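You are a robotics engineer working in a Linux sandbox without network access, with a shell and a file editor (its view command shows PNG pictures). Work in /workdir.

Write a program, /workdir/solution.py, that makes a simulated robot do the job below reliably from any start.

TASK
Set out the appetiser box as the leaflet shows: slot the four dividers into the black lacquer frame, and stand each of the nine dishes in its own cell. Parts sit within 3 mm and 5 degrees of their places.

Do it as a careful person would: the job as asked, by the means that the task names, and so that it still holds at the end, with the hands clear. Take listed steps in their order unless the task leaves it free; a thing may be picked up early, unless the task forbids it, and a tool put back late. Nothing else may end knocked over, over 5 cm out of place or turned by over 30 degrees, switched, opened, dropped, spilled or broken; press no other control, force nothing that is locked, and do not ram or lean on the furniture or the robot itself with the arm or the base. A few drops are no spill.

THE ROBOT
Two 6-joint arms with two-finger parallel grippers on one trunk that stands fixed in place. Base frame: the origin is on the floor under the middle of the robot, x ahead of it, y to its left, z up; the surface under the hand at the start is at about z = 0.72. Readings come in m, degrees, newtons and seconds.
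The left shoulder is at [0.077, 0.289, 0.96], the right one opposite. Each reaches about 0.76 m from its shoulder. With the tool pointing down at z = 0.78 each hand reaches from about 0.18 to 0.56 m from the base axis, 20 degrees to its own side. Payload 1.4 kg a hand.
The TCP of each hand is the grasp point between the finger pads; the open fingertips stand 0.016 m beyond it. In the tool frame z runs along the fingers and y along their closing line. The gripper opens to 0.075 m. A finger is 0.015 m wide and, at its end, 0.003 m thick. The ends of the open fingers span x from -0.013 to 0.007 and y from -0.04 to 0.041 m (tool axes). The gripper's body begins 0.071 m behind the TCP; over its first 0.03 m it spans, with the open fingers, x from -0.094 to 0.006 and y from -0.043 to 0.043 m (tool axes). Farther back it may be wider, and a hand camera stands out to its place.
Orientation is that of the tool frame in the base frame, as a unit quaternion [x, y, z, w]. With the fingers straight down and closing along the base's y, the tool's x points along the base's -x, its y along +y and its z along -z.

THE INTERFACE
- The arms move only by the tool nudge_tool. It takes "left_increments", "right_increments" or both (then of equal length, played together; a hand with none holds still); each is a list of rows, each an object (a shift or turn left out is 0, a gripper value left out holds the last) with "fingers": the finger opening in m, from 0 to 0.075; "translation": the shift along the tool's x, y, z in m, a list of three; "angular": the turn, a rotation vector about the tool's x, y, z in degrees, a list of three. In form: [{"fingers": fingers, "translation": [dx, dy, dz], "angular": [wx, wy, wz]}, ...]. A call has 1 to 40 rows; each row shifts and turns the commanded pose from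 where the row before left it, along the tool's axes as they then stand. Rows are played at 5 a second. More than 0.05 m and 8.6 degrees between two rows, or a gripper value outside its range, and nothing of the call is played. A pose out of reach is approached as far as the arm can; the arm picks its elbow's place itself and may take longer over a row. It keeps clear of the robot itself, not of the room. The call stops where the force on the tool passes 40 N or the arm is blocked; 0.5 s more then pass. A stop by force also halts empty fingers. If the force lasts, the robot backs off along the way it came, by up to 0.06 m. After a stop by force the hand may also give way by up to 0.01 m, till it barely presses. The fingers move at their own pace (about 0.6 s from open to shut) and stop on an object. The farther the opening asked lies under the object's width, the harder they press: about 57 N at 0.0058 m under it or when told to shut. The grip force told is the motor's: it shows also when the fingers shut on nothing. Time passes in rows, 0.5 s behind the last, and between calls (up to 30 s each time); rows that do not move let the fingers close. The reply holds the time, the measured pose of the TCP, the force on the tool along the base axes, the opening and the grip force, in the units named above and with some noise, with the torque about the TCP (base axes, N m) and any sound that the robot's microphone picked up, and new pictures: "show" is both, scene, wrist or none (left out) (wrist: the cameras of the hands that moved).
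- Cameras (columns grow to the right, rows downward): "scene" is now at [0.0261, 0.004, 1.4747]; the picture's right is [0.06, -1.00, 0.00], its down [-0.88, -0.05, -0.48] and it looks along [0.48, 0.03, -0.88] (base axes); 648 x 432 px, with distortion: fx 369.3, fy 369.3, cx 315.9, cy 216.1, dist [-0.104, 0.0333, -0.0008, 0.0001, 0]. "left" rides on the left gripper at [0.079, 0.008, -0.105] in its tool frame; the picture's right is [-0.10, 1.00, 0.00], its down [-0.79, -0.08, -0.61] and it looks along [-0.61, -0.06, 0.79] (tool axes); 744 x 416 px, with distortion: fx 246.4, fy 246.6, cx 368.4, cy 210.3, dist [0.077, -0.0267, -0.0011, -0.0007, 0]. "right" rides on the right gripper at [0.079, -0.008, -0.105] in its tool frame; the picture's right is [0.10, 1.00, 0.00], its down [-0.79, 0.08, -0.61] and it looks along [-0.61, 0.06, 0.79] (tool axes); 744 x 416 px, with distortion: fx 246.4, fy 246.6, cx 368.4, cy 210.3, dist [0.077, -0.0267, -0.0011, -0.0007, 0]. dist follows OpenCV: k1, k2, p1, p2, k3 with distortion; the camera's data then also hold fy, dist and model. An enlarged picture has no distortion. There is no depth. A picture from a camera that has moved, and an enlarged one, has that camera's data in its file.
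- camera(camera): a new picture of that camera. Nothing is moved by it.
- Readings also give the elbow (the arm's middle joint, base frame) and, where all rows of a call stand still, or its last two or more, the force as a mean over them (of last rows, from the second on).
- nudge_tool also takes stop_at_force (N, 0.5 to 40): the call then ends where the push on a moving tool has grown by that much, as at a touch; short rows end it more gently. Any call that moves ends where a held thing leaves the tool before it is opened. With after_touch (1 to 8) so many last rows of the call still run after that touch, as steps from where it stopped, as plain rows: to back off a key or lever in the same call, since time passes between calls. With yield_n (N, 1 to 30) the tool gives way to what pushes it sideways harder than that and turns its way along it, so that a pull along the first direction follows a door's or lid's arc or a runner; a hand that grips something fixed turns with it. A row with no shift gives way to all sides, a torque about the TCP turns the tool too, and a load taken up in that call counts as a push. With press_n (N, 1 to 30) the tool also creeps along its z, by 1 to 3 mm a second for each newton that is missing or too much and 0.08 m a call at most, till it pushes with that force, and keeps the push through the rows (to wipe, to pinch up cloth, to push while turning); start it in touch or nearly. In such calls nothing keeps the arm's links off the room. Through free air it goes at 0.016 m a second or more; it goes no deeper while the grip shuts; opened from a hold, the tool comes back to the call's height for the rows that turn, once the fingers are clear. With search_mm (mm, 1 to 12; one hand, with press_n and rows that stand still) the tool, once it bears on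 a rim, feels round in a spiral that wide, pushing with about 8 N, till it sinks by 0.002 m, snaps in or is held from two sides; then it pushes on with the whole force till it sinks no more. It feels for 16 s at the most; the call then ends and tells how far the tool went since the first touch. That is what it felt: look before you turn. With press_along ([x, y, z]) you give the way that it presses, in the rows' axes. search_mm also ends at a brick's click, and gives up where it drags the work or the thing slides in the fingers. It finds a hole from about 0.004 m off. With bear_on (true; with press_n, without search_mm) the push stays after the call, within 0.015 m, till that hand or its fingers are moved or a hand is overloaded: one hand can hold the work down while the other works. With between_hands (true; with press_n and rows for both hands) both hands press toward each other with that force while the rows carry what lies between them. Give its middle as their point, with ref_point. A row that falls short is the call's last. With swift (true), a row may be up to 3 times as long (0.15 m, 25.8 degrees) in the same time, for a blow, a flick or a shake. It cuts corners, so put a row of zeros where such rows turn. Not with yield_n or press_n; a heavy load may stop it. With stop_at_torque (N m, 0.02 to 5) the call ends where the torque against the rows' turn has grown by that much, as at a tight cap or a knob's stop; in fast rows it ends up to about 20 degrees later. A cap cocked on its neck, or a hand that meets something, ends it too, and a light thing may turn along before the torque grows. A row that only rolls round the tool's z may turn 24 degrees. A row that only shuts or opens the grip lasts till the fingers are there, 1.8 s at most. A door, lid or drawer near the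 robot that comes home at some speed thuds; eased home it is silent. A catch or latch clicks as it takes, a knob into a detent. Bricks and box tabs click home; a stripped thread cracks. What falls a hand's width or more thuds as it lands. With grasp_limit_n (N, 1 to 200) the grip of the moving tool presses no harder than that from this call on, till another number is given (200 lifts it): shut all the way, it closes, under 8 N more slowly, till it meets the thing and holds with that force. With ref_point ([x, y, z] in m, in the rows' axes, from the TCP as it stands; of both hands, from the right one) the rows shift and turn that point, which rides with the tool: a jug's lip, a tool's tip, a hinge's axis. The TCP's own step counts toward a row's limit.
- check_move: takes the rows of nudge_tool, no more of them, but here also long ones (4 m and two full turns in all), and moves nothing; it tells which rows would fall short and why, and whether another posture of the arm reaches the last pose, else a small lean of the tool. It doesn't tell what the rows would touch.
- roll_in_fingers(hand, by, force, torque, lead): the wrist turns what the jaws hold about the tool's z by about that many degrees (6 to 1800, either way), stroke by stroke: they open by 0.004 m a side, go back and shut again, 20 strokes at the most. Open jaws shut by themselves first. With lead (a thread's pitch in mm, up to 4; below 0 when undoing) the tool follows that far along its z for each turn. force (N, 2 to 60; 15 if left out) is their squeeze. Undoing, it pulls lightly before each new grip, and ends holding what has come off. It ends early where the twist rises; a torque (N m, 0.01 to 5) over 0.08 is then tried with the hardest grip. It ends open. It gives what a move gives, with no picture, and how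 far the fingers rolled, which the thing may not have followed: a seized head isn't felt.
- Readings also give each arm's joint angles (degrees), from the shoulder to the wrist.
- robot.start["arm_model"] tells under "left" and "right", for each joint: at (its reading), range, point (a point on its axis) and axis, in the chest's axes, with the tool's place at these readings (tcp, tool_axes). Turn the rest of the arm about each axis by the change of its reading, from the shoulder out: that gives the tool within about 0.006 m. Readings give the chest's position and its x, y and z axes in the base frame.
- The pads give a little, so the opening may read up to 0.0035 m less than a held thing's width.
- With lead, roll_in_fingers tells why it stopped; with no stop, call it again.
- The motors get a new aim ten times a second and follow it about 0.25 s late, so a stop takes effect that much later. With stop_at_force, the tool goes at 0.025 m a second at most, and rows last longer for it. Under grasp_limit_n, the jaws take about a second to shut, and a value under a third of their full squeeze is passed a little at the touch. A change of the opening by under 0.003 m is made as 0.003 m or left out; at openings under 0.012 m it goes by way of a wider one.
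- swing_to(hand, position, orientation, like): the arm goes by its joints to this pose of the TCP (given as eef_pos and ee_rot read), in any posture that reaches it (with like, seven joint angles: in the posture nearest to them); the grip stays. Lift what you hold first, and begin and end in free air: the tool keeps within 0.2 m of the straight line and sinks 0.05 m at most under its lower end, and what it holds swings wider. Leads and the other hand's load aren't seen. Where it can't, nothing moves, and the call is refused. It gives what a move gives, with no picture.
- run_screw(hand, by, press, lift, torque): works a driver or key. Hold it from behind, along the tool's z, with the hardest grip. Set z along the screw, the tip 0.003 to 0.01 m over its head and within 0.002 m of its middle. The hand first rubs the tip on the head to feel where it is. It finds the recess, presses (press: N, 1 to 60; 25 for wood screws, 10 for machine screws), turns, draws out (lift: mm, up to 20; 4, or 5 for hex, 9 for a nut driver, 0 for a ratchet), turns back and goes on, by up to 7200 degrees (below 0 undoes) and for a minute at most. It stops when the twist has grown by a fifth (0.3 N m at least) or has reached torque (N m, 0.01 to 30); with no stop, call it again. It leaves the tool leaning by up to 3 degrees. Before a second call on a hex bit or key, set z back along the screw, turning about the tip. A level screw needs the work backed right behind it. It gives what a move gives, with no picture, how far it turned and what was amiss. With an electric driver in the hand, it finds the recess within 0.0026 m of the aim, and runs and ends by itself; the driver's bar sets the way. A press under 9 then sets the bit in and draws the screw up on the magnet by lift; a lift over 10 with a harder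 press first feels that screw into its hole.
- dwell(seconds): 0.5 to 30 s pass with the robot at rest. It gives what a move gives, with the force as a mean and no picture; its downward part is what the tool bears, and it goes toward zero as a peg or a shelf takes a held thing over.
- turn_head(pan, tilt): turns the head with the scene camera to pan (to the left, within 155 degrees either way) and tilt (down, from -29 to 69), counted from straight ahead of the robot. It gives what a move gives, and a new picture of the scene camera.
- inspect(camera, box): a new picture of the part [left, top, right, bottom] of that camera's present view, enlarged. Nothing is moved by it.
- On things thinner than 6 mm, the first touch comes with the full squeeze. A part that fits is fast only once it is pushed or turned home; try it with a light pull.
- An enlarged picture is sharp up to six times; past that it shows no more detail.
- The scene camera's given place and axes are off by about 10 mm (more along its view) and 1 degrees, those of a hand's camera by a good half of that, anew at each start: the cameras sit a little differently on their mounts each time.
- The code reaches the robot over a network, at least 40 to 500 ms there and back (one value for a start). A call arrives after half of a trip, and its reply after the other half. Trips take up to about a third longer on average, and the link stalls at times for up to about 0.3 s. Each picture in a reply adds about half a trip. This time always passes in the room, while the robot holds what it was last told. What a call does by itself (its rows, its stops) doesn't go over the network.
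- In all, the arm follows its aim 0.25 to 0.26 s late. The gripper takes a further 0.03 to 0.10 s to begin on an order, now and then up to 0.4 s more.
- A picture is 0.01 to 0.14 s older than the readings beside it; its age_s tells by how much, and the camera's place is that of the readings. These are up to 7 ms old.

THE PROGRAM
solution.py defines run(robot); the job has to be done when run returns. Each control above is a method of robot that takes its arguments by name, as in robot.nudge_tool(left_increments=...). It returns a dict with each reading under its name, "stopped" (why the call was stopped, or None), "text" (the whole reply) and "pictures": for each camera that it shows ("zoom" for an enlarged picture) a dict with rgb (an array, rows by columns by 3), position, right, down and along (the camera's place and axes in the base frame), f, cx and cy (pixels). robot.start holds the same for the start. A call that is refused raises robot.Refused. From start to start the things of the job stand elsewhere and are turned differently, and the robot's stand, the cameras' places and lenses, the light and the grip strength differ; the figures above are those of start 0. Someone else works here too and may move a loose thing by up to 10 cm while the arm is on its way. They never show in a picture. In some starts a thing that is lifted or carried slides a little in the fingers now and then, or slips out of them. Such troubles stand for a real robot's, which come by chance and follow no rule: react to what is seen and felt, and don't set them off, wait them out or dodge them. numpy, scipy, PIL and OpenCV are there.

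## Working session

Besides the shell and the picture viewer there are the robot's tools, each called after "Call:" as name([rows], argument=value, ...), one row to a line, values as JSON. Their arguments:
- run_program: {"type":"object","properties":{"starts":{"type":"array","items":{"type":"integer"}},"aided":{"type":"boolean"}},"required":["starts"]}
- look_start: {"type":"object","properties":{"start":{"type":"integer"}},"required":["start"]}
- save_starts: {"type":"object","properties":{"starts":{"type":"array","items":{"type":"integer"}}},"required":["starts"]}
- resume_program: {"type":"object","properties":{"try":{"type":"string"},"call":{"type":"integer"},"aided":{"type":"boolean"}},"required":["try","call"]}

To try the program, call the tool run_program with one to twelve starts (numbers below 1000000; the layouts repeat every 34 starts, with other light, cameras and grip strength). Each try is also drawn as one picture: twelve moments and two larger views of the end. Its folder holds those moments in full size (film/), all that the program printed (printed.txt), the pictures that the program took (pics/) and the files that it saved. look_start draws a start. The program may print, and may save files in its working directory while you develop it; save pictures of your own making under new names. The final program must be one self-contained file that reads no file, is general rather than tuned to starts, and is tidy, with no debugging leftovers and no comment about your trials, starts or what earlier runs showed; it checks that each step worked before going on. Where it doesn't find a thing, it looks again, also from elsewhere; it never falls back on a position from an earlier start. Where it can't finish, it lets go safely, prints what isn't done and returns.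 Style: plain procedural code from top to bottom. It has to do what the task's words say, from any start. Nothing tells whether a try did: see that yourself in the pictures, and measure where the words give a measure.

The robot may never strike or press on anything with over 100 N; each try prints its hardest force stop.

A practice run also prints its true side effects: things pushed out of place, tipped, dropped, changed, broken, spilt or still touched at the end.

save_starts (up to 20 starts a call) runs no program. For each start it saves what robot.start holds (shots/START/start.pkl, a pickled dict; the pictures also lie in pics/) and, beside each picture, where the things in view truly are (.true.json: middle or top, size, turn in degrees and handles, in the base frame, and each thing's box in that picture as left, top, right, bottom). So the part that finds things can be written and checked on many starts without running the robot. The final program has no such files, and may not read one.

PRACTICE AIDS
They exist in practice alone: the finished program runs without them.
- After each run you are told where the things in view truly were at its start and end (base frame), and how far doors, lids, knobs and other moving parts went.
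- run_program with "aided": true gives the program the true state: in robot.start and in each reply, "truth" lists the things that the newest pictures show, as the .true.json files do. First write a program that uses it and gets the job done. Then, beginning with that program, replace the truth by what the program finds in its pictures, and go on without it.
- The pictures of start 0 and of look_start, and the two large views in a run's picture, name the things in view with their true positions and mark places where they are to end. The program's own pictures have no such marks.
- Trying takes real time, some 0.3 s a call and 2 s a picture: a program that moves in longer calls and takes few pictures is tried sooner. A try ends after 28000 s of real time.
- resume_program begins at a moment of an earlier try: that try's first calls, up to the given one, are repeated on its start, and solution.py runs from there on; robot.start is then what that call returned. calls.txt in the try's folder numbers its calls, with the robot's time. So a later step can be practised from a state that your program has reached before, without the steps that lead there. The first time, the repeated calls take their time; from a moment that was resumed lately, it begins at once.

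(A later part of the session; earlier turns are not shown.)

Call:
run_program(starts=[53,34], aided=true)

```text
start 53: the program ran to its end; ended at 68 s after 61 calls; force stops 0; side effects: none; picture: runs/020_start53/film.png
truly, at the start (base frame, m): lacquer frame middle [0.497, 0.116, 0.735], turned -111.0 degrees; red divider middle [0.54, 0.448, 0.735], turned 0.0 degrees; pale divider middle [0.54, 0.396, 0.735], turned 0.0 degrees; red divider middle [0.54, 0.344, 0.735], turned 0.0 degrees; pale divider middle [0.54, 0.292, 0.735], turned 0.0 degrees; edamame dish middle [0.475, -0.262, 0.742], turned -176.0 degrees; tofu dish middle [0.47, -0.117, 0.742], turned 147.0 degrees; pumpkin dish middle [0.733, -0.037, 0.742], turned -134.0 degrees; black bean dish middle [0.513, -0.402, 0.742], turned 148.0 degrees; radish dish middle [0.663, -0.305, 0.742], turned -23.0 degrees; roe dish middle [0.587, -0.188, 0.742], turned -167.0 degrees; omelette dish middle [0.383, -0.238, 0.742], turned -45.0 degrees; cucumber dish middle [0.62, -0.105, 0.742], turned 85.0 degrees; plum dish middle [0.382, -0.151, 0.742], turned 65.0 degrees; lantern leaflet middle [0.48, -0.711, 0.873], turned 0.0 degrees
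truly, at the end (base frame, m): lacquer frame middle [0.497, 0.116, 0.735], turned -111.0 degrees; red divider middle [0.54, 0.448, 0.735], turned 0.0 degrees; edamame dish middle [0.475, -0.262, 0.742], turned -176.0 degrees; tofu dish middle [0.47, -0.117, 0.742], turned 147.0 degrees; pumpkin dish middle [0.733, -0.037, 0.742], turned -134.0 degrees; black bean dish middle [0.513, -0.402, 0.742], turned 148.0 degrees; radish dish middle [0.663, -0.305, 0.742], turned -23.0 degrees; roe dish middle [0.587, -0.188, 0.742], turned -167.0 degrees; omelette dish middle [0.383, -0.238, 0.742], turned -45.0 degrees; cucumber dish middle [0.62, -0.105, 0.742], turned 85.0 degrees; plum dish middle [0.382, -0.151, 0.742], turned 65.0 degrees; lantern leaflet middle [0.48, -0.711, 0.873], turned 0.0 degrees; appetiser leaflet middle [0.915, 0.101, 0.853], turned -94.0 degrees
left fingers True
right fingers True
(0, 0, 0) rd [-0.5 -1.1  2.6 -0. ] cam [0. 0. 0. 0.] F [-1.   1.3]
(1, 0, 0) rd [ 1.1 -0.8  1.9 -0.2] cam [ 1.2 -0.  -1.3 -0.1] F [2.  0.8]
(2, 0, 0) rd [ 2.5  0.3  0.8 -0.2] cam [ 3.4  0.1 -1.6 -0.2] F [-6.8  0.1]
(3, 0, 0) rd [ 3.8  0.5  1.1 -0.3] cam [ 4.1  0.3 -1.6 -0.2] F [-5.1 -0.4]
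(5, 0, 0) rd [ 5.5  1.   1.1 -0.3] cam [ 6.1  0.9 -1.4 -0.1] F [-5.3  0.3]
(4, 0, 0) rd [ 4.   0.7 -0.1  0. ] cam [ 4.4  0.9 -3.3  0.2] F [1.8 0. ]
(3, 0, 0) rd [ 1.3  1.  -1.   0.4] cam [ 1.3  0.8 -4.9  0.6] F [ 5.4 -0.8]
(2, 0, 0) rd [ 0.3  0.9 -1.9  0.5] cam [-0.1  0.9 -5.6  0.6] F [4.2 0. ]
(0, 0, 0) rd [-1.8  1.1 -0.8  0.4] cam [-1.8  1.  -4.8  0.6] F [ 5.9 -0.2]
(0, 0, -4) rd [-2.4  1.4 -4.8  0.4] cam [-2.3  1.1 -8.4  0.5] F [ 3.8 -0.4]
(0, 0, -13) rd [ -1.2   1.5 -11.   -0. ] cam [ -0.5   1.2 -13.7   0. ] F [-0.4  0.7]
(0, 0, 0) rd [-0.3  0.3 -1.6  0.2] cam [-0.2  1.2 -5.6  0.2] F [ 4.1 -1. ]
(0, 2, 0) rd [-1.1  2.6 -1.4  0.2] cam [-1.1  2.1 -5.1  0.3] F [ 4.1 -0.8]
(0, 4, 0) rd [-1.1  4.7 -1.2  0.2] cam [-1.   4.4 -4.8  0.3] F [ 1.9 -0.3]
(0, 2, 0) rd [-0.4  3.5 -0.6  0.1] cam [ 0.5  4.4 -3.1  0. ] F [-4.  -1.2]
(0, 0, 0) rd [-0.1  1.3 -0.6  0. ] cam [-0.3  3.5 -3.9  0.1] F [0.7 0.3]
(-8, 0, 0) rd [-9.5  1.6 -1.7  0.4] cam [-9.4  3.1 -5.5  0.6] F [5.1 0. ]
(0, 0, 0) rd [ 0.8  1.7  1.3 -0.3] cam [ 1.1  3.  -1.2 -0.3] F [-4.8  0.2]
(8, 0, 0) rd [ 8.5  1.3  1.2 -0.2] cam [ 9.3  3.  -1.4 -0.2] F [-5.   0.3]
(0, 0, 0) rd [-1.3  1.7 -1.9  0.4] cam [-1.3  3.  -5.2  0.6] F [ 3.7 -1.2]

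start 34: the program ran to its end; ended at 65 s after 61 calls; force stops 0; side effects: none; picture: runs/020_start34/film.png
truly, at the start (base frame, m): lacquer frame middle [0.568, 0.118, 0.735], turned -61.0 degrees; red divider middle [0.44, 0.448, 0.735], turned 0.0 degrees; pale divider middle [0.44, 0.396, 0.735], turned 0.0 degrees; red divider middle [0.44, 0.344, 0.735], turned 0.0 degrees; pale divider middle [0.44, 0.292, 0.735], turned 0.0 degrees; edamame dish middle [0.352, 0.022, 0.742], turned 22.0 degrees; tofu dish middle [0.521, -0.239, 0.742], turned 68.0 degrees; pumpkin dish middle [0.528, -0.114, 0.742], turned 108.0 degrees; black bean dish middle [0.702, -0.133, 0.742], turned -114.0 degrees; radish dish middle [0.349, -0.197, 0.742], turned 91.0 degrees; roe dish middle [0.553, -0.362, 0.742], turned -81.0 degrees; omelette dish middle [0.36, 0.1, 0.742], turned 174.0 degrees; cucumber dish middle [0.264, -0.071, 0.742], turned 132.0 degrees; plum dish middle [0.419, -0.106, 0.742], turned 139.0 degrees; sushi boat leaflet middle [0.43, 0.891, 0.873], turned 180.0 degrees
truly, at the end (base frame, m): lacquer frame middle [0.568, 0.118, 0.735], turned -61.0 degrees; red divider middle [0.44, 0.448, 0.735], turned 0.0 degrees; pale divider middle [0.44, 0.292, 0.735], turned 0.0 degrees; edamame dish middle [0.352, 0.022, 0.742], turned 22.0 degrees; tofu dish middle [0.521, -0.239, 0.742], turned 68.0 degrees; pumpkin dish middle [0.528, -0.114, 0.742], turned 108.0 degrees; black bean dish middle [0.702, -0.133, 0.742], turned -114.0 degrees; radish dish middle [0.349, -0.197, 0.742], turned 91.0 degrees; roe dish middle [0.553, -0.362, 0.742], turned -81.0 degrees; omelette dish middle [0.36, 0.1, 0.742], turned 174.0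 degrees; cucumber dish middle [0.264, -0.071, 0.742], turned 132.0 degrees; plum dish middle [0.419, -0.106, 0.742], turned 139.0 degrees; appetiser leaflet middle [0.847, 0.14, 0.853], turned -88.0 degrees; lantern leaflet middle [0.38, -0.711, 0.873], turned 0.0 degrees
left fingers True
right fingers True
(0, 0, 0) rd [-0.8 -0.5  0.3  0.1] cam [0. 0. 0. 0.] F [1.7 0.6]
(1, 0, 0) rd [ 1.3 -0.3  0.2 -0.1] cam [ 2.2 -0.1  0.3 -0.4] F [-3.5  0.2]
(2, 0, 0) rd [ 3.5 -0.4  1.7 -0.4] cam [ 4.9 -0.3  1.7 -0.4] F [-3.4  0. ]
(3, 0, 0) rd [ 5.  -0.4  1.1 -0.3] cam [ 6.1 -0.2  1.4 -0.6] F [-6.7  0.1]
(5, 0, 0) rd [ 6.1 -0.3  1.3 -0.3] cam [ 7.2 -0.2  1.4 -0.3] F [-5.3  1.1]
(4, 0, 0) rd [ 6.2 -0.2  1.4 -0.3] cam [ 7.  -0.2  1.4 -0.4] F [-4.3  1.5]
(3, 0, 0) rd [ 3.  -0.3 -1.8  0.2] cam [ 3.7 -0.2 -2.6  0.4] F [ 3.7 -1. ]
(2, 0, 0) rd [ 2.3 -0.2 -1.6  0.4] cam [ 2.8 -0.3 -3.2  0.3] F [ 5.6 -0.7]
(0, 0, 0) rd [-0.6  0.1 -0.8  0.4] cam [-0.7  0.4 -1.6  0.3] F [ 5.  -1.5]
(0, 0, -4) rd [ 1.  -0.  -1.5  0.1] cam [ 1.8  0.2 -1.4 -0.2] F [-1.8  0.7]
(0, 0, -13) rd [  0.1  -0.  -11.    0.1] cam [  0.9   0.1 -10.7  -0.1] F [-5.2  0.2]
(0, 0, 0) rd [ 1.5  0.3 -0.7 -0.1] cam [ 2.   0.2 -1.2 -0.2] F [-1.6 -0.5]
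(0, 2, 0) rd [ 1.3  1.8 -1.   0.1] cam [ 1.7  0.6 -1.6 -0.1] F [-0.6  0. ]
(0, 4, 0) rd [-0.3  3.5 -0.8  0.2] cam [-0.1  2.7 -1.2  0.1] F [ 3.6 -0.2]
(0, 2, 0) rd [-0.9  1.6 -1.1  0.3] cam [-0.7  2.4 -1.8  0.2] F [ 4.9 -0.5]
(0, 0, 0) rd [-1.1 -0.3 -1.5  0.2] cam [-0.   0.9 -2.   0.2] F [-2.7 -0.4]
(-8, 0, 0) rd [-8.9 -0.2 -0.4  0.4] cam [-8.4  1.5 -1.1  0.4] F [ 3.6 -1.9]
(0, 0, 0) rd [ 1.5 -0.3  2.  -0.5] cam [ 3.   0.8  2.1 -0.5] F [-6.1  0.3]
(8, 0, 0) rd [ 9.2 -0.1  2.  -0.5] cam [10.5  0.6  1.9 -0.5] F [-5.7  0.2]
(0, 0, 0) rd [-1.2 -0.1 -1.6  0.4] cam [-1.   1.1 -2.5  0.3] F [ 5.  -1.9]
```

```bash
cd /workdir && ls dev tools runs | head -100 && wc -l dev/*.py && cat dev/p1_base.py dev/p2_move.py
```

```text
dev:
dbg.py
e1.py
e10.py
e2.py
e3.py
e4.py
e5.py
e6.py
e7.py
e8.py
e9.py
exp_common.py
kin.py
p1_base.py
p2_move.py
p3_see.py
p4_things.py
p5_bars.py
p6_survey.py
p7_plan.py
p8_dishes.py
p9_main.py
vis0.py

runs:
002_start1
004_start0
005_start0
006_start2
007_start4
008_start4
009_start2
009_start22
009_start3
009_start9
010_start2
011_start2
012_start3
012_start31
013_start3
013_start31
014_start3
014_start31
015_start65
016_start2
017_start101
017_start68
017_start73
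017_start76
017_start80
017_start81
017_start87
017_start89
017_start92
017_start93
017_start95
017_start98
018_start36
018_start37
019_start34
019_start42
019_start53
019_start59
020_start34
020_start53

tools:
lay.py
mk.sh
mont.py
o2.py
off.py
summ.py
sv.py
   49 dev/dbg.py
   22 dev/e1.py
   20 dev/e10.py
   13 dev/e2.py
   27 dev/e3.py
   17 dev/e4.py
   17 dev/e5.py
   16 dev/e6.py
   13 dev/e7.py
   22 dev/e8.py
   32 dev/e9.py
   39 dev/exp_common.py
   26 dev/kin.py
  204 dev/p1_base.py
   71 dev/p2_move.py
  149 dev/p3_see.py
  141 dev/p4_things.py
  153 dev/p5_bars.py
  135 dev/p6_survey.py
  126 dev/p7_plan.py
  218 dev/p8_dishes.py
   46 dev/p9_main.py
   66 dev/vis0.py
 1622 total
"""Sets out the appetiser box: four dividers into the frame, nine dishes into their cells.

Poses are 4x4 matrices in the base frame, lengths are metres, angles are degrees.
The arms' readings are several degrees off, so every picture of the frame also
refines a small error model of the arms and cameras, and all fine moves are
steered by what the hand's own camera sees.
"""
from itertools import product
from types import SimpleNamespace

import cv2
import numpy as np
from numpy.linalg import inv, norm
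from scipy.optimize import linear_sum_assignment
from scipy.spatial.transform import Rotation

# ---------------------------------------------------------------- the parts

TABLE = 0.72
FRAME_HALF, FRAME_INNER, FRAME_TOP, FRAME_FLOOR = 0.117, 0.108, 0.030, 0.008
GROOVE = 0.03667
BAR_HALF, BAR_THICK, BAR_HEIGHT = 0.1115, 0.005, 0.022
DISH_RADIUS, DISH_INNER, DISH_RIM, DISH_TOP = 0.026, 0.0231, 0.039, 0.046

# ---------------------------------------------------------------- geometry

UP = np.array([0.0, 0.0, 1.0])
FINGERS_DOWN = np.diag([-1.0, 1.0, -1.0])
SIDE = {"left": 1, "right": -1}
OTHER = {"left": "right", "right": "left"}


def pose(position=(0, 0, 0), rotation=None):
    T = np.eye(4)
    T[:3, 3] = position
    if rotation is not None:
        T[:3, :3] = rotation
    return T


def turned(yaw=0.0, tilt=0.0, roll=0.0):
    return Rotation.from_euler("ZYX", [yaw, -tilt, roll], degrees=True).as_matrix()


def tool_pose(position, yaw=0.0, tilt=0.0, roll=0.0):
    """Fingers down, camera facing along yaw; a positive tilt swings the fingers that way."""
    return pose(position, turned(yaw, tilt, roll) @ FINGERS_DOWN)


def tool_angles(T):
    return Rotation.from_matrix(T[:3, :3] @ FINGERS_DOWN).as_euler("ZYX", degrees=True) * [1, -1, 1]


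def heading(vector):
    return float(np.degrees(np.arctan2(vector[1], vector[0])))


def wrapped(angle, period=360.0):
    return (angle + period / 2) % period - period / 2


def shifted(T, shift):
    return pose(shift) @ T


def twist(v):
    return pose(v[:3], cv2.Rodrigues(np.array(v[3:], float))[0])


def untwist(T):
    return np.r_[T[:3, 3], Rotation.from_matrix(T[:3, :3]).as_rotvec()]


def apply(T, points):
    return np.asarray(points) @ T[:3, :3].T + T[:3, 3]


def spread(shift, angle):
    """Covariance of a pose from its standard deviations along and about its own axes."""
    return np.diag(np.r_[np.broadcast_to(shift, 3), np.radians(np.broadcast_to(angle, 3))] ** 2)


# ---------------------------------------------------------------- the arms

UPPER_ARM, FOREARM, ELBOW_BEND = 0.264, 0.2523, 13.75


def arm_posture(hand, T):
    """Joint angles, spare reach, and a point and axis of each joint, for a tool pose."""
    side = SIDE[hand]
    base = np.array([0.06, 0.3 * side, 0.96])
    wrist = apply(T, [-0.043, 0.0, -0.167])
    swing = heading(wrist - base)
    out, across = turned(swing)[:, 0], turned(swing)[:, 1]
    pitch = np.arctan2(T[:3, 2] @ out, T[2, 2]) % (2 * np.pi)
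    shoulder = base + 0.02 * out
    knuckle = wrist - 0.0737 * (np.sin(pitch) * out + np.cos(pitch) * UP)
    span = norm(knuckle - shoulder)
    bend = np.arccos(np.clip((span**2 - UPPER_ARM**2 - FOREARM**2) / (2 * UPPER_ARM * FOREARM), -1, 1))
    lift = np.arctan2((knuckle - shoulder) @ out, knuckle[2] - shoulder[2])
    lift -= np.arctan2(FOREARM * np.sin(bend), UPPER_ARM + FOREARM * np.cos(bend))
    elbow = shoulder + UPPER_ARM * (np.sin(lift) * out + np.cos(lift) * UP)
    lean_axis = np.cos(pitch) * out - np.sin(pitch) * UP
    angles = np.degrees([lift, bend, pitch - lift - bend, np.arcsin(np.clip(T[:3, 2] @ across, -1, 1)),
                         np.arctan2(lean_axis @ T[:3, 1], lean_axis @ T[:3, 0])])
    angles += [0, ELBOW_BEND, -ELBOW_BEND, 0, 0]
    joints = [(base, UP), (shoulder, across), (elbow, across), (knuckle, across),
              (wrist, lean_axis), (wrist, T[:3, 2])]
    return angles, UPPER_ARM + FOREARM - span, joints


def leeway(hand, T):
    """Millimetres of spare reach or degrees of spare joint travel, whichever is less."""
    (lift, bend, nod, lean, roll), spare, _ = arm_posture(hand, T)
    return min(1000 * spare, 118 - lift, lift + 60, 165 - bend, 88 - abs(nod), 80 - abs(lean), 118 - abs(roll))


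# ---------------------------------------------------------------- the error model

OFFSETS = {"left": slice(0, 6), "right": slice(6, 12)}
PLAY = {"left": slice(12, 18), "right": slice(18, 24)}
MOUNT = {"left": slice(24, 30), "right": slice(30, 36), "scene": slice(36, 42)}
FRAME, TARGET, HELD = slice(42, 45), slice(45, 48), slice(48, 54)
PLAY_SIZE = np.radians([0.35, 0.3, 0.35, 0.5, 0.4, 0.4])


def first_belief():
    """The state and its covariance: joint offsets, joint play, camera mounts, then the x, y and turn
    of the frame and of the thing to be picked next, and the shift of a held thing in the fingers."""
    offsets = np.radians([1.0, 2.0, 2.0, 3.0, 3.0, 3.5])
    mount = np.r_[0.0035, 0.0035, 0.0075, np.radians([0.5] * 3)]
    head = np.r_[0.010, 0.010, 0.015, np.radians([1.0] * 3)]
    sizes = np.r_[offsets, offsets, PLAY_SIZE, PLAY_SIZE, mount, mount, head, np.full(12, 0.01)]
    return np.zeros(len(sizes)), np.diag(sizes**2)


def true_tool(state, hand, reading):
    T = np.eye(4)
    for (point, axis), error in zip(arm_posture(hand, reading)[2], state[OFFSETS[hand]] + state[PLAY[hand]]):
        turn = cv2.Rodrigues(axis * error)[0]
        T = T @ pose(point - turn @ point, turn)
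    return T @ reading


def reading_for(bot, hand, goal):
    """The pose to command so that the tool truly comes to the goal."""
    reading = goal
    for _ in range(4):
        reading = reading @ inv(true_tool(bot.state, hand, reading)) @ goal
    return reading


def true_camera(bot, state, view):
    T = view.pose
    if view.camera in SIDE:
        mount = bot.mount[view.camera]
        T = true_tool(state, view.camera, T @ inv(mount)) @ mount
    return T @ twist(state[MOUNT[view.camera]])


def camera_on_tool(bot, state, hand):
    return bot.mount[hand] @ twist(state[MOUNT[hand]])


def on_table(place, height=0.0):
    x, y, turn = place
    return pose([x, y, TABLE + height], turned(np.degrees(turn)))


def in_hand(bot, state):
    return twist(state[HELD]) @ bot.grasp


def slopes(predict, state):
    """A predicted pose, and how it changes with each entry of the state."""
    T = predict(state)
    back = inv(T)
    return T, np.array([untwist(back @ predict(state + 1e-6 * e)) / 1e-6 for e in np.eye(len(state))]).T


def loosen(bot, part, sizes, keep=0.0):
    """Forgets what is known of a part of the state, but for the share that is kept."""
    bot.cov[part, :] *= keep
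    bot.cov[:, part] *= keep
    bot.cov[part, part] += (1 - keep**2) * np.diag(np.square(sizes))


def assume(bot, part, values, sizes):
    bot.state[part] = values
    loosen(bot, part, sizes)


def learn(bot, predict, fit):
    """Iterated Kalman update of the state from a pose fitted in a picture."""
    noise = inv(fit.weight + inv(spread(1.0, 90))) + spread(0.00015, 0.04)
    state = bot.state
    for _ in range(3):
        T, H = slopes(predict, state)
        gain = bot.cov @ H.T @ inv(H @ bot.cov @ H.T + noise)
        state = bot.state + gain @ (untwist(inv(T) @ fit.pose) + H @ (state - bot.state))
    keep = np.eye(len(state)) - gain @ H
    bot.state, bot.cov = state, keep @ bot.cov @ keep.T + gain @ noise @ gain.T


# ---------------------------------------------------------------- moving

class Trouble(Exception):
    """A step did not work out."""


def read_pose(reply, hand):
    return pose(reply[hand + "_eef_pos"], Rotation.from_quat(reply[hand + "_ee_rot"]).as_matrix())


def tool_now(bot, hand):
    return true_tool(bot.state, hand, read_pose(bot.reply, hand))


def opening(bot, hand):
    return bot.reply[hand + "_width"]


def can_reach(bot, hand, goal, spare=5.0):
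    return leeway(hand, reading_for(bot, hand, goal)) >= spare


def line_between(start, end, step, turn=7.0):
    """Poses along a straight line, with yaw, tilt and roll changing evenly."""
    a, b = tool_angles(start), tool_angles(end)
    count = int(max(1, np.ceil(norm(end[:3, 3] - start[:3, 3]) / step), np.ceil(np.abs(b - a).sum() / turn)))
    return [tool_pose(start[:3, 3] + (end[:3, 3] - start[:3, 3]) * i / count, *(a + (b - a) * i / count))
            for i in range(1, count + 1)]


def play(bot, hand, commands, fingers=None, **options):
    """Sends commanded poses as rows; tells whether all of them ran."""
    for first in range(0, len(commands), 40):
        rows, last = [], bot.command[hand]
        for command in commands[first:first + 40]:
            step = untwist(inv(last) @ command)
            rows.append({"translation": step[:3].tolist(), "angular": np.degrees(step[3:]).tolist()})
            last = command
        if fingers is not None:
            rows[0]["fingers"] = float(fingers)
        bot.reply = bot.robot.nudge_tool(**{hand + "_increments": rows}, **options)
        bot.command[hand] = last
        lag = untwist(inv(last) @ read_pose(bot.reply, hand))
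        if bot.reply["stopped"] or "out of reach" in bot.reply["text"] or norm(lag[:3]) > 0.025:
            bot.command[hand] = read_pose(bot.reply, hand)
            return False
    return True


def move(bot, hand, *goals, step=0.03, fingers=None, **options):
    """Takes the tool along straight lines through true poses."""
    commands = [bot.command[hand]]
    for goal in goals:
        commands += line_between(commands[-1], reading_for(bot, hand, goal), step)
    return play(bot, hand, commands[1:], fingers, **options)


def grip(bot, hand, width, **options):
    play(bot, hand, [bot.command[hand]], width, **options)
    return opening(bot, hand)




def carry(bot, hand, *goals, **options):
    """Takes the held thing through true poses."""
    return move(bot, hand, *[goal @ inv(in_hand(bot, bot.state)) for goal in goals], **options)


def held_now(bot, hand):
    return tool_now(bot, hand) @ in_hand(bot, bot.state)
```

```bash
cd /workdir && cat dev/p3_see.py dev/p4_things.py
```

```text
# ---------------------------------------------------------------- pictures

EDGE_BIAS = 0.5  # pixels by which blur may move all edges of a picture outward or inward


def make_view(picture, camera):
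    axes = Rotation.from_matrix(np.array([picture["right"], picture["down"], picture["along"]]).T)
    return SimpleNamespace(
        camera=camera, pose=pose(picture["position"], axes.as_matrix()), rgb=picture["rgb"],
        tone=cv2.GaussianBlur(np.sqrt(picture["rgb"].astype(np.float32) + 4), (0, 0), 0.7),
        focal=np.array([picture["f"], picture.get("fy", picture["f"])]),
        centre=np.array([picture["cx"], picture["cy"]]), dist=picture.get("dist"),
        size=np.array(picture["rgb"].shape[1::-1]), hidden=np.zeros(picture["rgb"].shape[:2], np.uint8))


def project(view, points):
    """Pixels of points that are given in the camera's axes."""
    xy = points[..., :2] / np.maximum(points[..., 2:], 1e-3)
    if view.dist is not None:
        k1, k2, p1, p2 = view.dist[:4]
        x, y = np.clip(xy[..., 0], -2, 2), np.clip(xy[..., 1], -2, 2)
        r2 = np.minimum(x * x + y * y, 3.2)
        xy = xy * (1 + k1 * r2 + k2 * r2 * r2)[..., None] + np.stack(
            [2 * p1 * x * y + p2 * (r2 + 2 * x * x), p1 * (r2 + 2 * y * y) + 2 * p2 * x * y], -1)
    return xy * view.focal + view.centre


def sample(image, pixels):
    pixels = pixels.astype(np.float32)
    return cv2.remap(image, pixels[..., 0], pixels[..., 1], cv2.INTER_LINEAR, borderMode=cv2.BORDER_REPLICATE)


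def is_clear(view, pixels):
    inside = (pixels > 2).all(-1) & (pixels < view.size - 3).all(-1)
    column, row = np.moveaxis(np.clip(np.round(pixels), 0, view.size - 1).astype(int), -1, 0)
    return inside & (view.hidden[row, column] == 0)


def hide(view, points, margin):
    """Marks the convex hull of points (camera's axes) as covered."""
    pixels = np.clip(project(view, points[points[:, 2] > 0.01]), -5000, 5000)
    if len(pixels) > 2:
        hull = cv2.convexHull(np.round(pixels).astype(np.int32))
        cv2.fillConvexPoly(view.hidden, hull, 1)
        cv2.polylines(view.hidden, [hull], True, 1, int(2 * margin + 1))


def edge(start, end, count, tint=(0, 0, 0)):
    """Points on a straight edge, each with the edge's direction and its tint.

    The tint is the colour mix that rises across the edge, from its left to its right as the eye
    sees it; with none, any change of colour counts.
    """
    start, end = np.array(start, float), np.array(end, float)
    points = start + ((np.arange(count) + 0.5) / count)[:, None] * (end - start)
    return np.hstack([points, np.tile(np.r_[(end - start) / norm(end - start), tint], (count, 1))])


def box_outline(low, high, eye, spacing, tint):
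    """The silhouette of a box, anticlockwise as the eye sees it."""
    middle, half = np.add(low, high) / 2, np.subtract(high, low) / 2
    faces = [(normal, (eye - middle) @ normal > half @ np.abs(normal)) for normal in np.r_[np.eye(3), -np.eye(3)]]
    edges = []
    for front in [normal for normal, seen in faces if seen]:
        for back in [normal for normal, seen in faces if not seen and normal @ front == 0]:
            centre, reach = middle + (front + back) * half, np.cross(front, back) * (half - 0.0004)
            edges.append(edge(centre - reach, centre + reach, max(8, int(2 * norm(reach) / spacing)), tint))
    return np.vstack(edges)


def edge_profiles(view, T, edges, span):
    """For each model point in view: the contrast along its normal, and how the pose shifts it there."""
    pixels = project(view, apply(T, edges[:, :3]))
    usable = (apply(T, edges[:, :3])[:, 2] > 0.02) & is_clear(view, pixels)
    (points, along, tints), pixels = np.hsplit(edges[usable], 3), pixels[usable]
    steps = np.arange(-span, span + 0.01, 0.25 if span < 8 else 0.5)
    if not len(points):
        return steps, np.zeros((0, len(steps))), np.zeros((0, 6))
    tangent = project(view, apply(T, points + 1e-5 * along)) - pixels
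    normal = tangent[:, ::-1] * [-1, 1] / (norm(tangent, axis=1, keepdims=True) + 1e-12)
    slope = np.stack([((project(view, apply(T @ twist(1e-6 * e), points)) - pixels) * normal).sum(1) / 1e-6
                      for e in np.eye(6)], 1)
    line = pixels[:, None] + steps[None, :, None] * normal[:, None]
    change = sample(view.tone, line + normal[:, None]) - sample(view.tone, line - normal[:, None])
    contrast = np.where(tints.any(1)[:, None], np.maximum((change * tints[:, None]).sum(2), 0), norm(change, axis=2) / 1.5)
    return steps, contrast * is_clear(view, line), slope


def search_edges(view, T, edges, cov, span):
    """Coarse stage: the likeliest pose near T, by drawing poses in ever narrower rounds."""
    steps, contrast, slope = edge_profiles(view, T, edges, span)
    if len(slope) < 8:
        return T
    strength = np.tanh(contrast / 3.5).astype(np.float32)
    random, prior = np.random.default_rng(0), inv(cov)
    mean, width = np.zeros(6), cov
    for blur in span * np.array([0.16, 0.11, 0.08, 0.05, 0.035, 0.025]):
        soft = cv2.GaussianBlur(strength, (0, 1), max(blur, 0.6) / (steps[1] - steps[0]))
        draws = random.multivariate_normal(mean, width, 1500, check_valid="ignore")
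        index = np.round((draws @ slope.T + span) / (steps[1] - steps[0])).astype(int)
        score = (soft[np.arange(len(slope)), np.clip(index, 0, len(steps) - 1)].sum(1) / (soft.max() + 1e-6)
                 - 0.5 * ((draws @ prior) * draws).sum(1))
        best = draws[np.argsort(-score)[:50]]
        mean, width = best.mean(0), 1.3 * np.cov(best.T) + 1e-5 * cov
    return T @ twist(mean)


def refine_edges(views, T, guess, cov, outline):
    """Fine stage: robust least squares from T on the nearest edges."""
    prior = np.eye(6 + len(views)) / EDGE_BIAS**2
    prior[:6, :6] = inv(cov)
    for span in (6, 3, 2):
        offsets, trust, rows = [], [], []
        for view, own in zip(views, np.eye(len(views))):
            steps, contrast, slope = edge_profiles(view, T, outline(inv(T)[:3, 3]), span)
            peak = np.clip((contrast * np.exp(-0.5 * (steps / span) ** 2)).argmax(1), 1, len(steps) - 2)
            before, top, after = (contrast[np.arange(len(peak)), peak + i] for i in (-1, 0, 1))
            vertex = np.clip(0.5 * (before - after) / np.minimum(before - 2 * top + after, -1e-6), -2, 2)
            offsets.append(steps[peak] + 0.25 * vertex)
            trust.append(np.tanh(top / 1.5) ** 2 * (top > 0.35))
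            rows.append(np.hstack([slope, np.tile(own, (len(slope), 1))]))
        offsets, trust, slope = np.concatenate(offsets), np.concatenate(trust), np.vstack(rows)
        drift, change = np.r_[untwist(inv(guess) @ T), np.zeros(len(views))], np.zeros(len(prior))
        for round_ in range(8):
            miss = offsets - slope @ change
            weights = trust / (1 + (miss / max(0.5, span / 2 / (round_ + 1))) ** 2) ** 2 / 0.6**2
            weight = slope.T @ (slope * weights[:, None])
            change = np.linalg.solve(weight + prior, slope.T @ (weights * offsets) - prior @ drift)
        T = T @ twist(change[:6])
    weight = weight[:6, :6] - weight[:6, 6:] @ inv((weight + prior)[6:, 6:]) @ weight[6:, :6]
    found = int(((np.abs(miss) < 0.8) & (trust > 0.1)).sum())
    drift = untwist(inv(guess) @ T)
    return SimpleNamespace(pose=T, weight=weight / max(1, found / 60), found=found, share=found / max(len(miss), 1),
                           merit=found - 0.5 * drift @ prior[:6, :6] @ drift)


def fit_edges(views, guess, cov, outline, spans=(45, 18)):
    """Fits the pose of a thing in the camera's axes to pictures taken from one place.

    outline(eye) gives the thing's visible edges. The result holds the pose, the weight of the
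    evidence for it, and how many of the edge points in view were found where the pose puts them.
    """
    fits = [refine_edges(views, guess, guess, cov, outline)]
    for first in range(len(spans)):
        T = guess
        for span in spans[first:]:
            T = search_edges(views[0], T, outline(inv(T)[:3, 3]), cov * (span / spans[0]) ** 2, span)
        fits.append(refine_edges(views, T, guess, cov, outline))
    return max(fits, key=lambda fit: fit.merit)
# ---------------------------------------------------------------- the fingers and the frame in pictures

NOT_GOLD = (0.0, 0.4, 0.6)
BAR_ON_BLACK = {"red": (-1.0, 0.2, 0.0), "pale": (-0.4, -0.4, -0.2)}
DISH_HULL = np.array([[radius * np.cos(angle), radius * np.sin(angle), height] for angle in np.arange(12) * np.pi / 6
                      for radius, height in ((0.022, 0.0), (0.029, 0.02), (0.029, 0.042))])
FINGER_CORNERS = np.array([  # in the tool's axes, y counted outward from the pad
    [0.0056, 0.0, 0.0160], [0.0071, 0.0026, 0.0158], [0.0106, 0.0055, -0.0164], [0.0133, 0.0197, -0.0580],
    [0.0137, 0.0, -0.0664], [-0.0049, 0.0, 0.0174], [-0.0422, 0.0, -0.0383], [0.0137, 0.0260, -0.0664]])


def finger_corners(width, side):
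    return (FINGER_CORNERS + [0, width / 2, 0]) * [1, side, 1]


def finger_outline(width):
    edges = []
    for side in (-1, 1):
        corners = finger_corners(width, side)
        for a, b, count in ((0, 1, 3), (1, 2, 14), (2, 3, 16), (0, 4, 14), (5, 6, 24)):
            edges.append(edge(corners[a], corners[a] + 0.85 * (corners[b] - corners[a]), count))
    return np.vstack(edges)


def box_corners(low, high):
    return np.array([[x, y, z] for x in (low[0], high[0]) for y in (low[1], high[1]) for z in (low[2], high[2])])


def hide_grippers(bot, view):
    room = inv(true_camera(bot, bot.state, view))
    for hand in SIDE:
        tool = inv(camera_on_tool(bot, bot.state, hand)) if hand == view.camera else room @ tool_now(bot, hand)
        margin = (3.5 if hand == view.camera else 2.0) * view.focal[0] / 246
        for side in (-1, 1):
            corners = finger_corners(opening(bot, hand), side)
            hide(view, apply(tool, corners[[0, 1, 2, 4, 5, 6]]), margin)
            hide(view, apply(tool, corners[[2, 3, 4, 6, 7]]), margin)
        if hand == view.camera:
            hide(view, apply(tool, box_corners([-0.03, -0.075, -0.12], [0.015, 0.075, -0.062])), margin)
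        else:
            hide(view, apply(tool, box_corners([-0.094, -0.045, -0.2], [0.015, 0.045, -0.066])), margin)
            hide(view, apply(tool, box_corners([0.0, -0.02, -0.135], [0.1, 0.02, -0.095])), margin)


def look(bot, camera, box=None):
    """A new picture, enlarged if a box is given, with the grippers masked."""
    if box is None:
        view = make_view(bot.robot.camera(camera=camera)["pictures"][camera], camera)
        bot.lens[camera] = view
    else:
        view = make_view(bot.robot.inspect(camera=camera, box=[int(v) for v in box])["pictures"]["zoom"], camera)
    hide_grippers(bot, view)
    if camera in SIDE:
        travel = norm(untwist(inv(bot.last_look[camera]) @ view.pose) * [1, 1, 1, 0.2, 0.2, 0.2])
        loosen(bot, PLAY[camera], PLAY_SIZE, keep=0.2 + 0.8 * np.exp(-travel / 0.03))
        bot.last_look[camera] = view.pose
    return view


def look_at(bot, camera, points, margin=12):
    """A picture enlarged on some points of the room."""
    lens = bot.lens[camera]
    view = lens if camera == "scene" else SimpleNamespace(
        camera=camera, pose=read_pose(bot.reply, camera) @ bot.mount[camera])
    pixels = np.clip(project(lens, apply(inv(true_camera(bot, bot.state, view)), points)), 0, lens.size)
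    low, high = pixels.min(0) - margin, pixels.max(0) + margin
    size = np.clip(((high - low) / lens.size).max(), 0.2, 1.0) * lens.size
    corner = np.clip((low + high - size) / 2, 0, lens.size - size)
    return look(bot, camera, np.r_[corner, corner + size])


def calibrate_fingers(bot, view):
    """Learns from the open fingers in the picture how the camera sits on the hand."""
    hand = view.camera

    def predict(state):
        return inv(camera_on_tool(bot, state, hand))

    bare = SimpleNamespace(**{**vars(view), "hidden": np.zeros_like(view.hidden)})
    guess, H = slopes(predict, bot.state)
    fit = fit_edges([bare], guess, H @ bot.cov @ H.T + spread(0.001, 0.2),
                    lambda eye: finger_outline(opening(bot, hand)), (30, 10))
    if fit.share > 0.8:
        learn(bot, predict, fit)
    return fit.share > 0.8


def see(bot, views, place, outline, least, slack=None, spans=(45, 18)):
    """Fits a thing whose pose is place(state), and learns from it if enough of its edges are there.

    least is the count and the share of edge points that must be found. slack names a part of the
    state and how far it may have jumped since the last look.
    """
    def predict(state):
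        return inv(true_camera(bot, state, views[0])) @ place(state)

    guess, H = slopes(predict, bot.state)
    expected = H @ bot.cov @ H.T + spread(0.0003, 0.1)
    fit, jump = fit_edges(views, guess, 2 * expected, outline, spans), 0
    if slack is not None:
        part, jump = slack[0], np.diag(np.square(slack[1]))
        wide = fit_edges(views, guess, 2 * expected + H[:, part] @ jump @ H[:, part].T, outline, spans)
        fit = wide if wide.found > 1.15 * fit.found else fit
    miss = untwist(inv(guess) @ fit.pose)
    surprise = np.sqrt(miss @ inv(expected + inv(fit.weight + inv(spread(1.0, 90)))) @ miss)
    debug(views, fit, outline, surprise, guess, expected, 0 if slack is None else H[:, part] @ jump @ H[:, part].T, spans)
    if fit.found < least[0] or fit.share < least[1]:
        return False
    if slack is not None and surprise > 4.0:
        bot.cov[part, part] += jump
    learn(bot, predict, fit)
    return True


def frame_outline(eye, seated):
    """The walls, and the far upper edge of each divider that is in."""
    edges = []
    for quarter in range(4):
        turn = pose(rotation=turned(90 * quarter))
        outside = eye @ turn[:3, 0] > FRAME_HALF
        for half, height, count in ((FRAME_HALF, FRAME_TOP, 70),
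                                    (FRAME_HALF, 0.0, 30) if outside else (FRAME_INNER, FRAME_TOP, 30)):
            ends = apply(turn, [[half, 0.003 - half, height], [half, half - 0.003, height]])
            edges.append(edge(*ends, count, NOT_GOLD))
    for colour, turn, offset in seated:
        far = np.sign(offset - eye @ turned(turn)[:, 1])
        ends = np.array([[end * far, offset + far * BAR_THICK / 2, FRAME_TOP] for end in (0.105, -0.105)])
        edges.append(edge(*(ends @ turned(turn).T), 70, BAR_ON_BLACK[colour]))
    return np.vstack(edges)


def see_frame(bot, views, carried=None):
    """Locates the frame by what the dishes, a carried one too, leave in sight of it."""
    room = inv(true_camera(bot, bot.state, views[0]))
    dishes = [on_table(np.r_[spot, 0], foot_height(bot, spot)) for spot in bot.dishes.values()]
    views = [SimpleNamespace(**{**vars(view), "hidden": view.hidden.copy()}) for view in views]
    for view in views:
        for T in dishes + ([] if carried is None else [carried]):
            hide(view, apply(room @ T, DISH_HULL), 1)
    return see(bot, views, lambda state: on_table(state[FRAME]), lambda eye: frame_outline(eye, bot.seated),
               (60, 0.45), (FRAME, (0.004, 0.004, 0.03)))
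```

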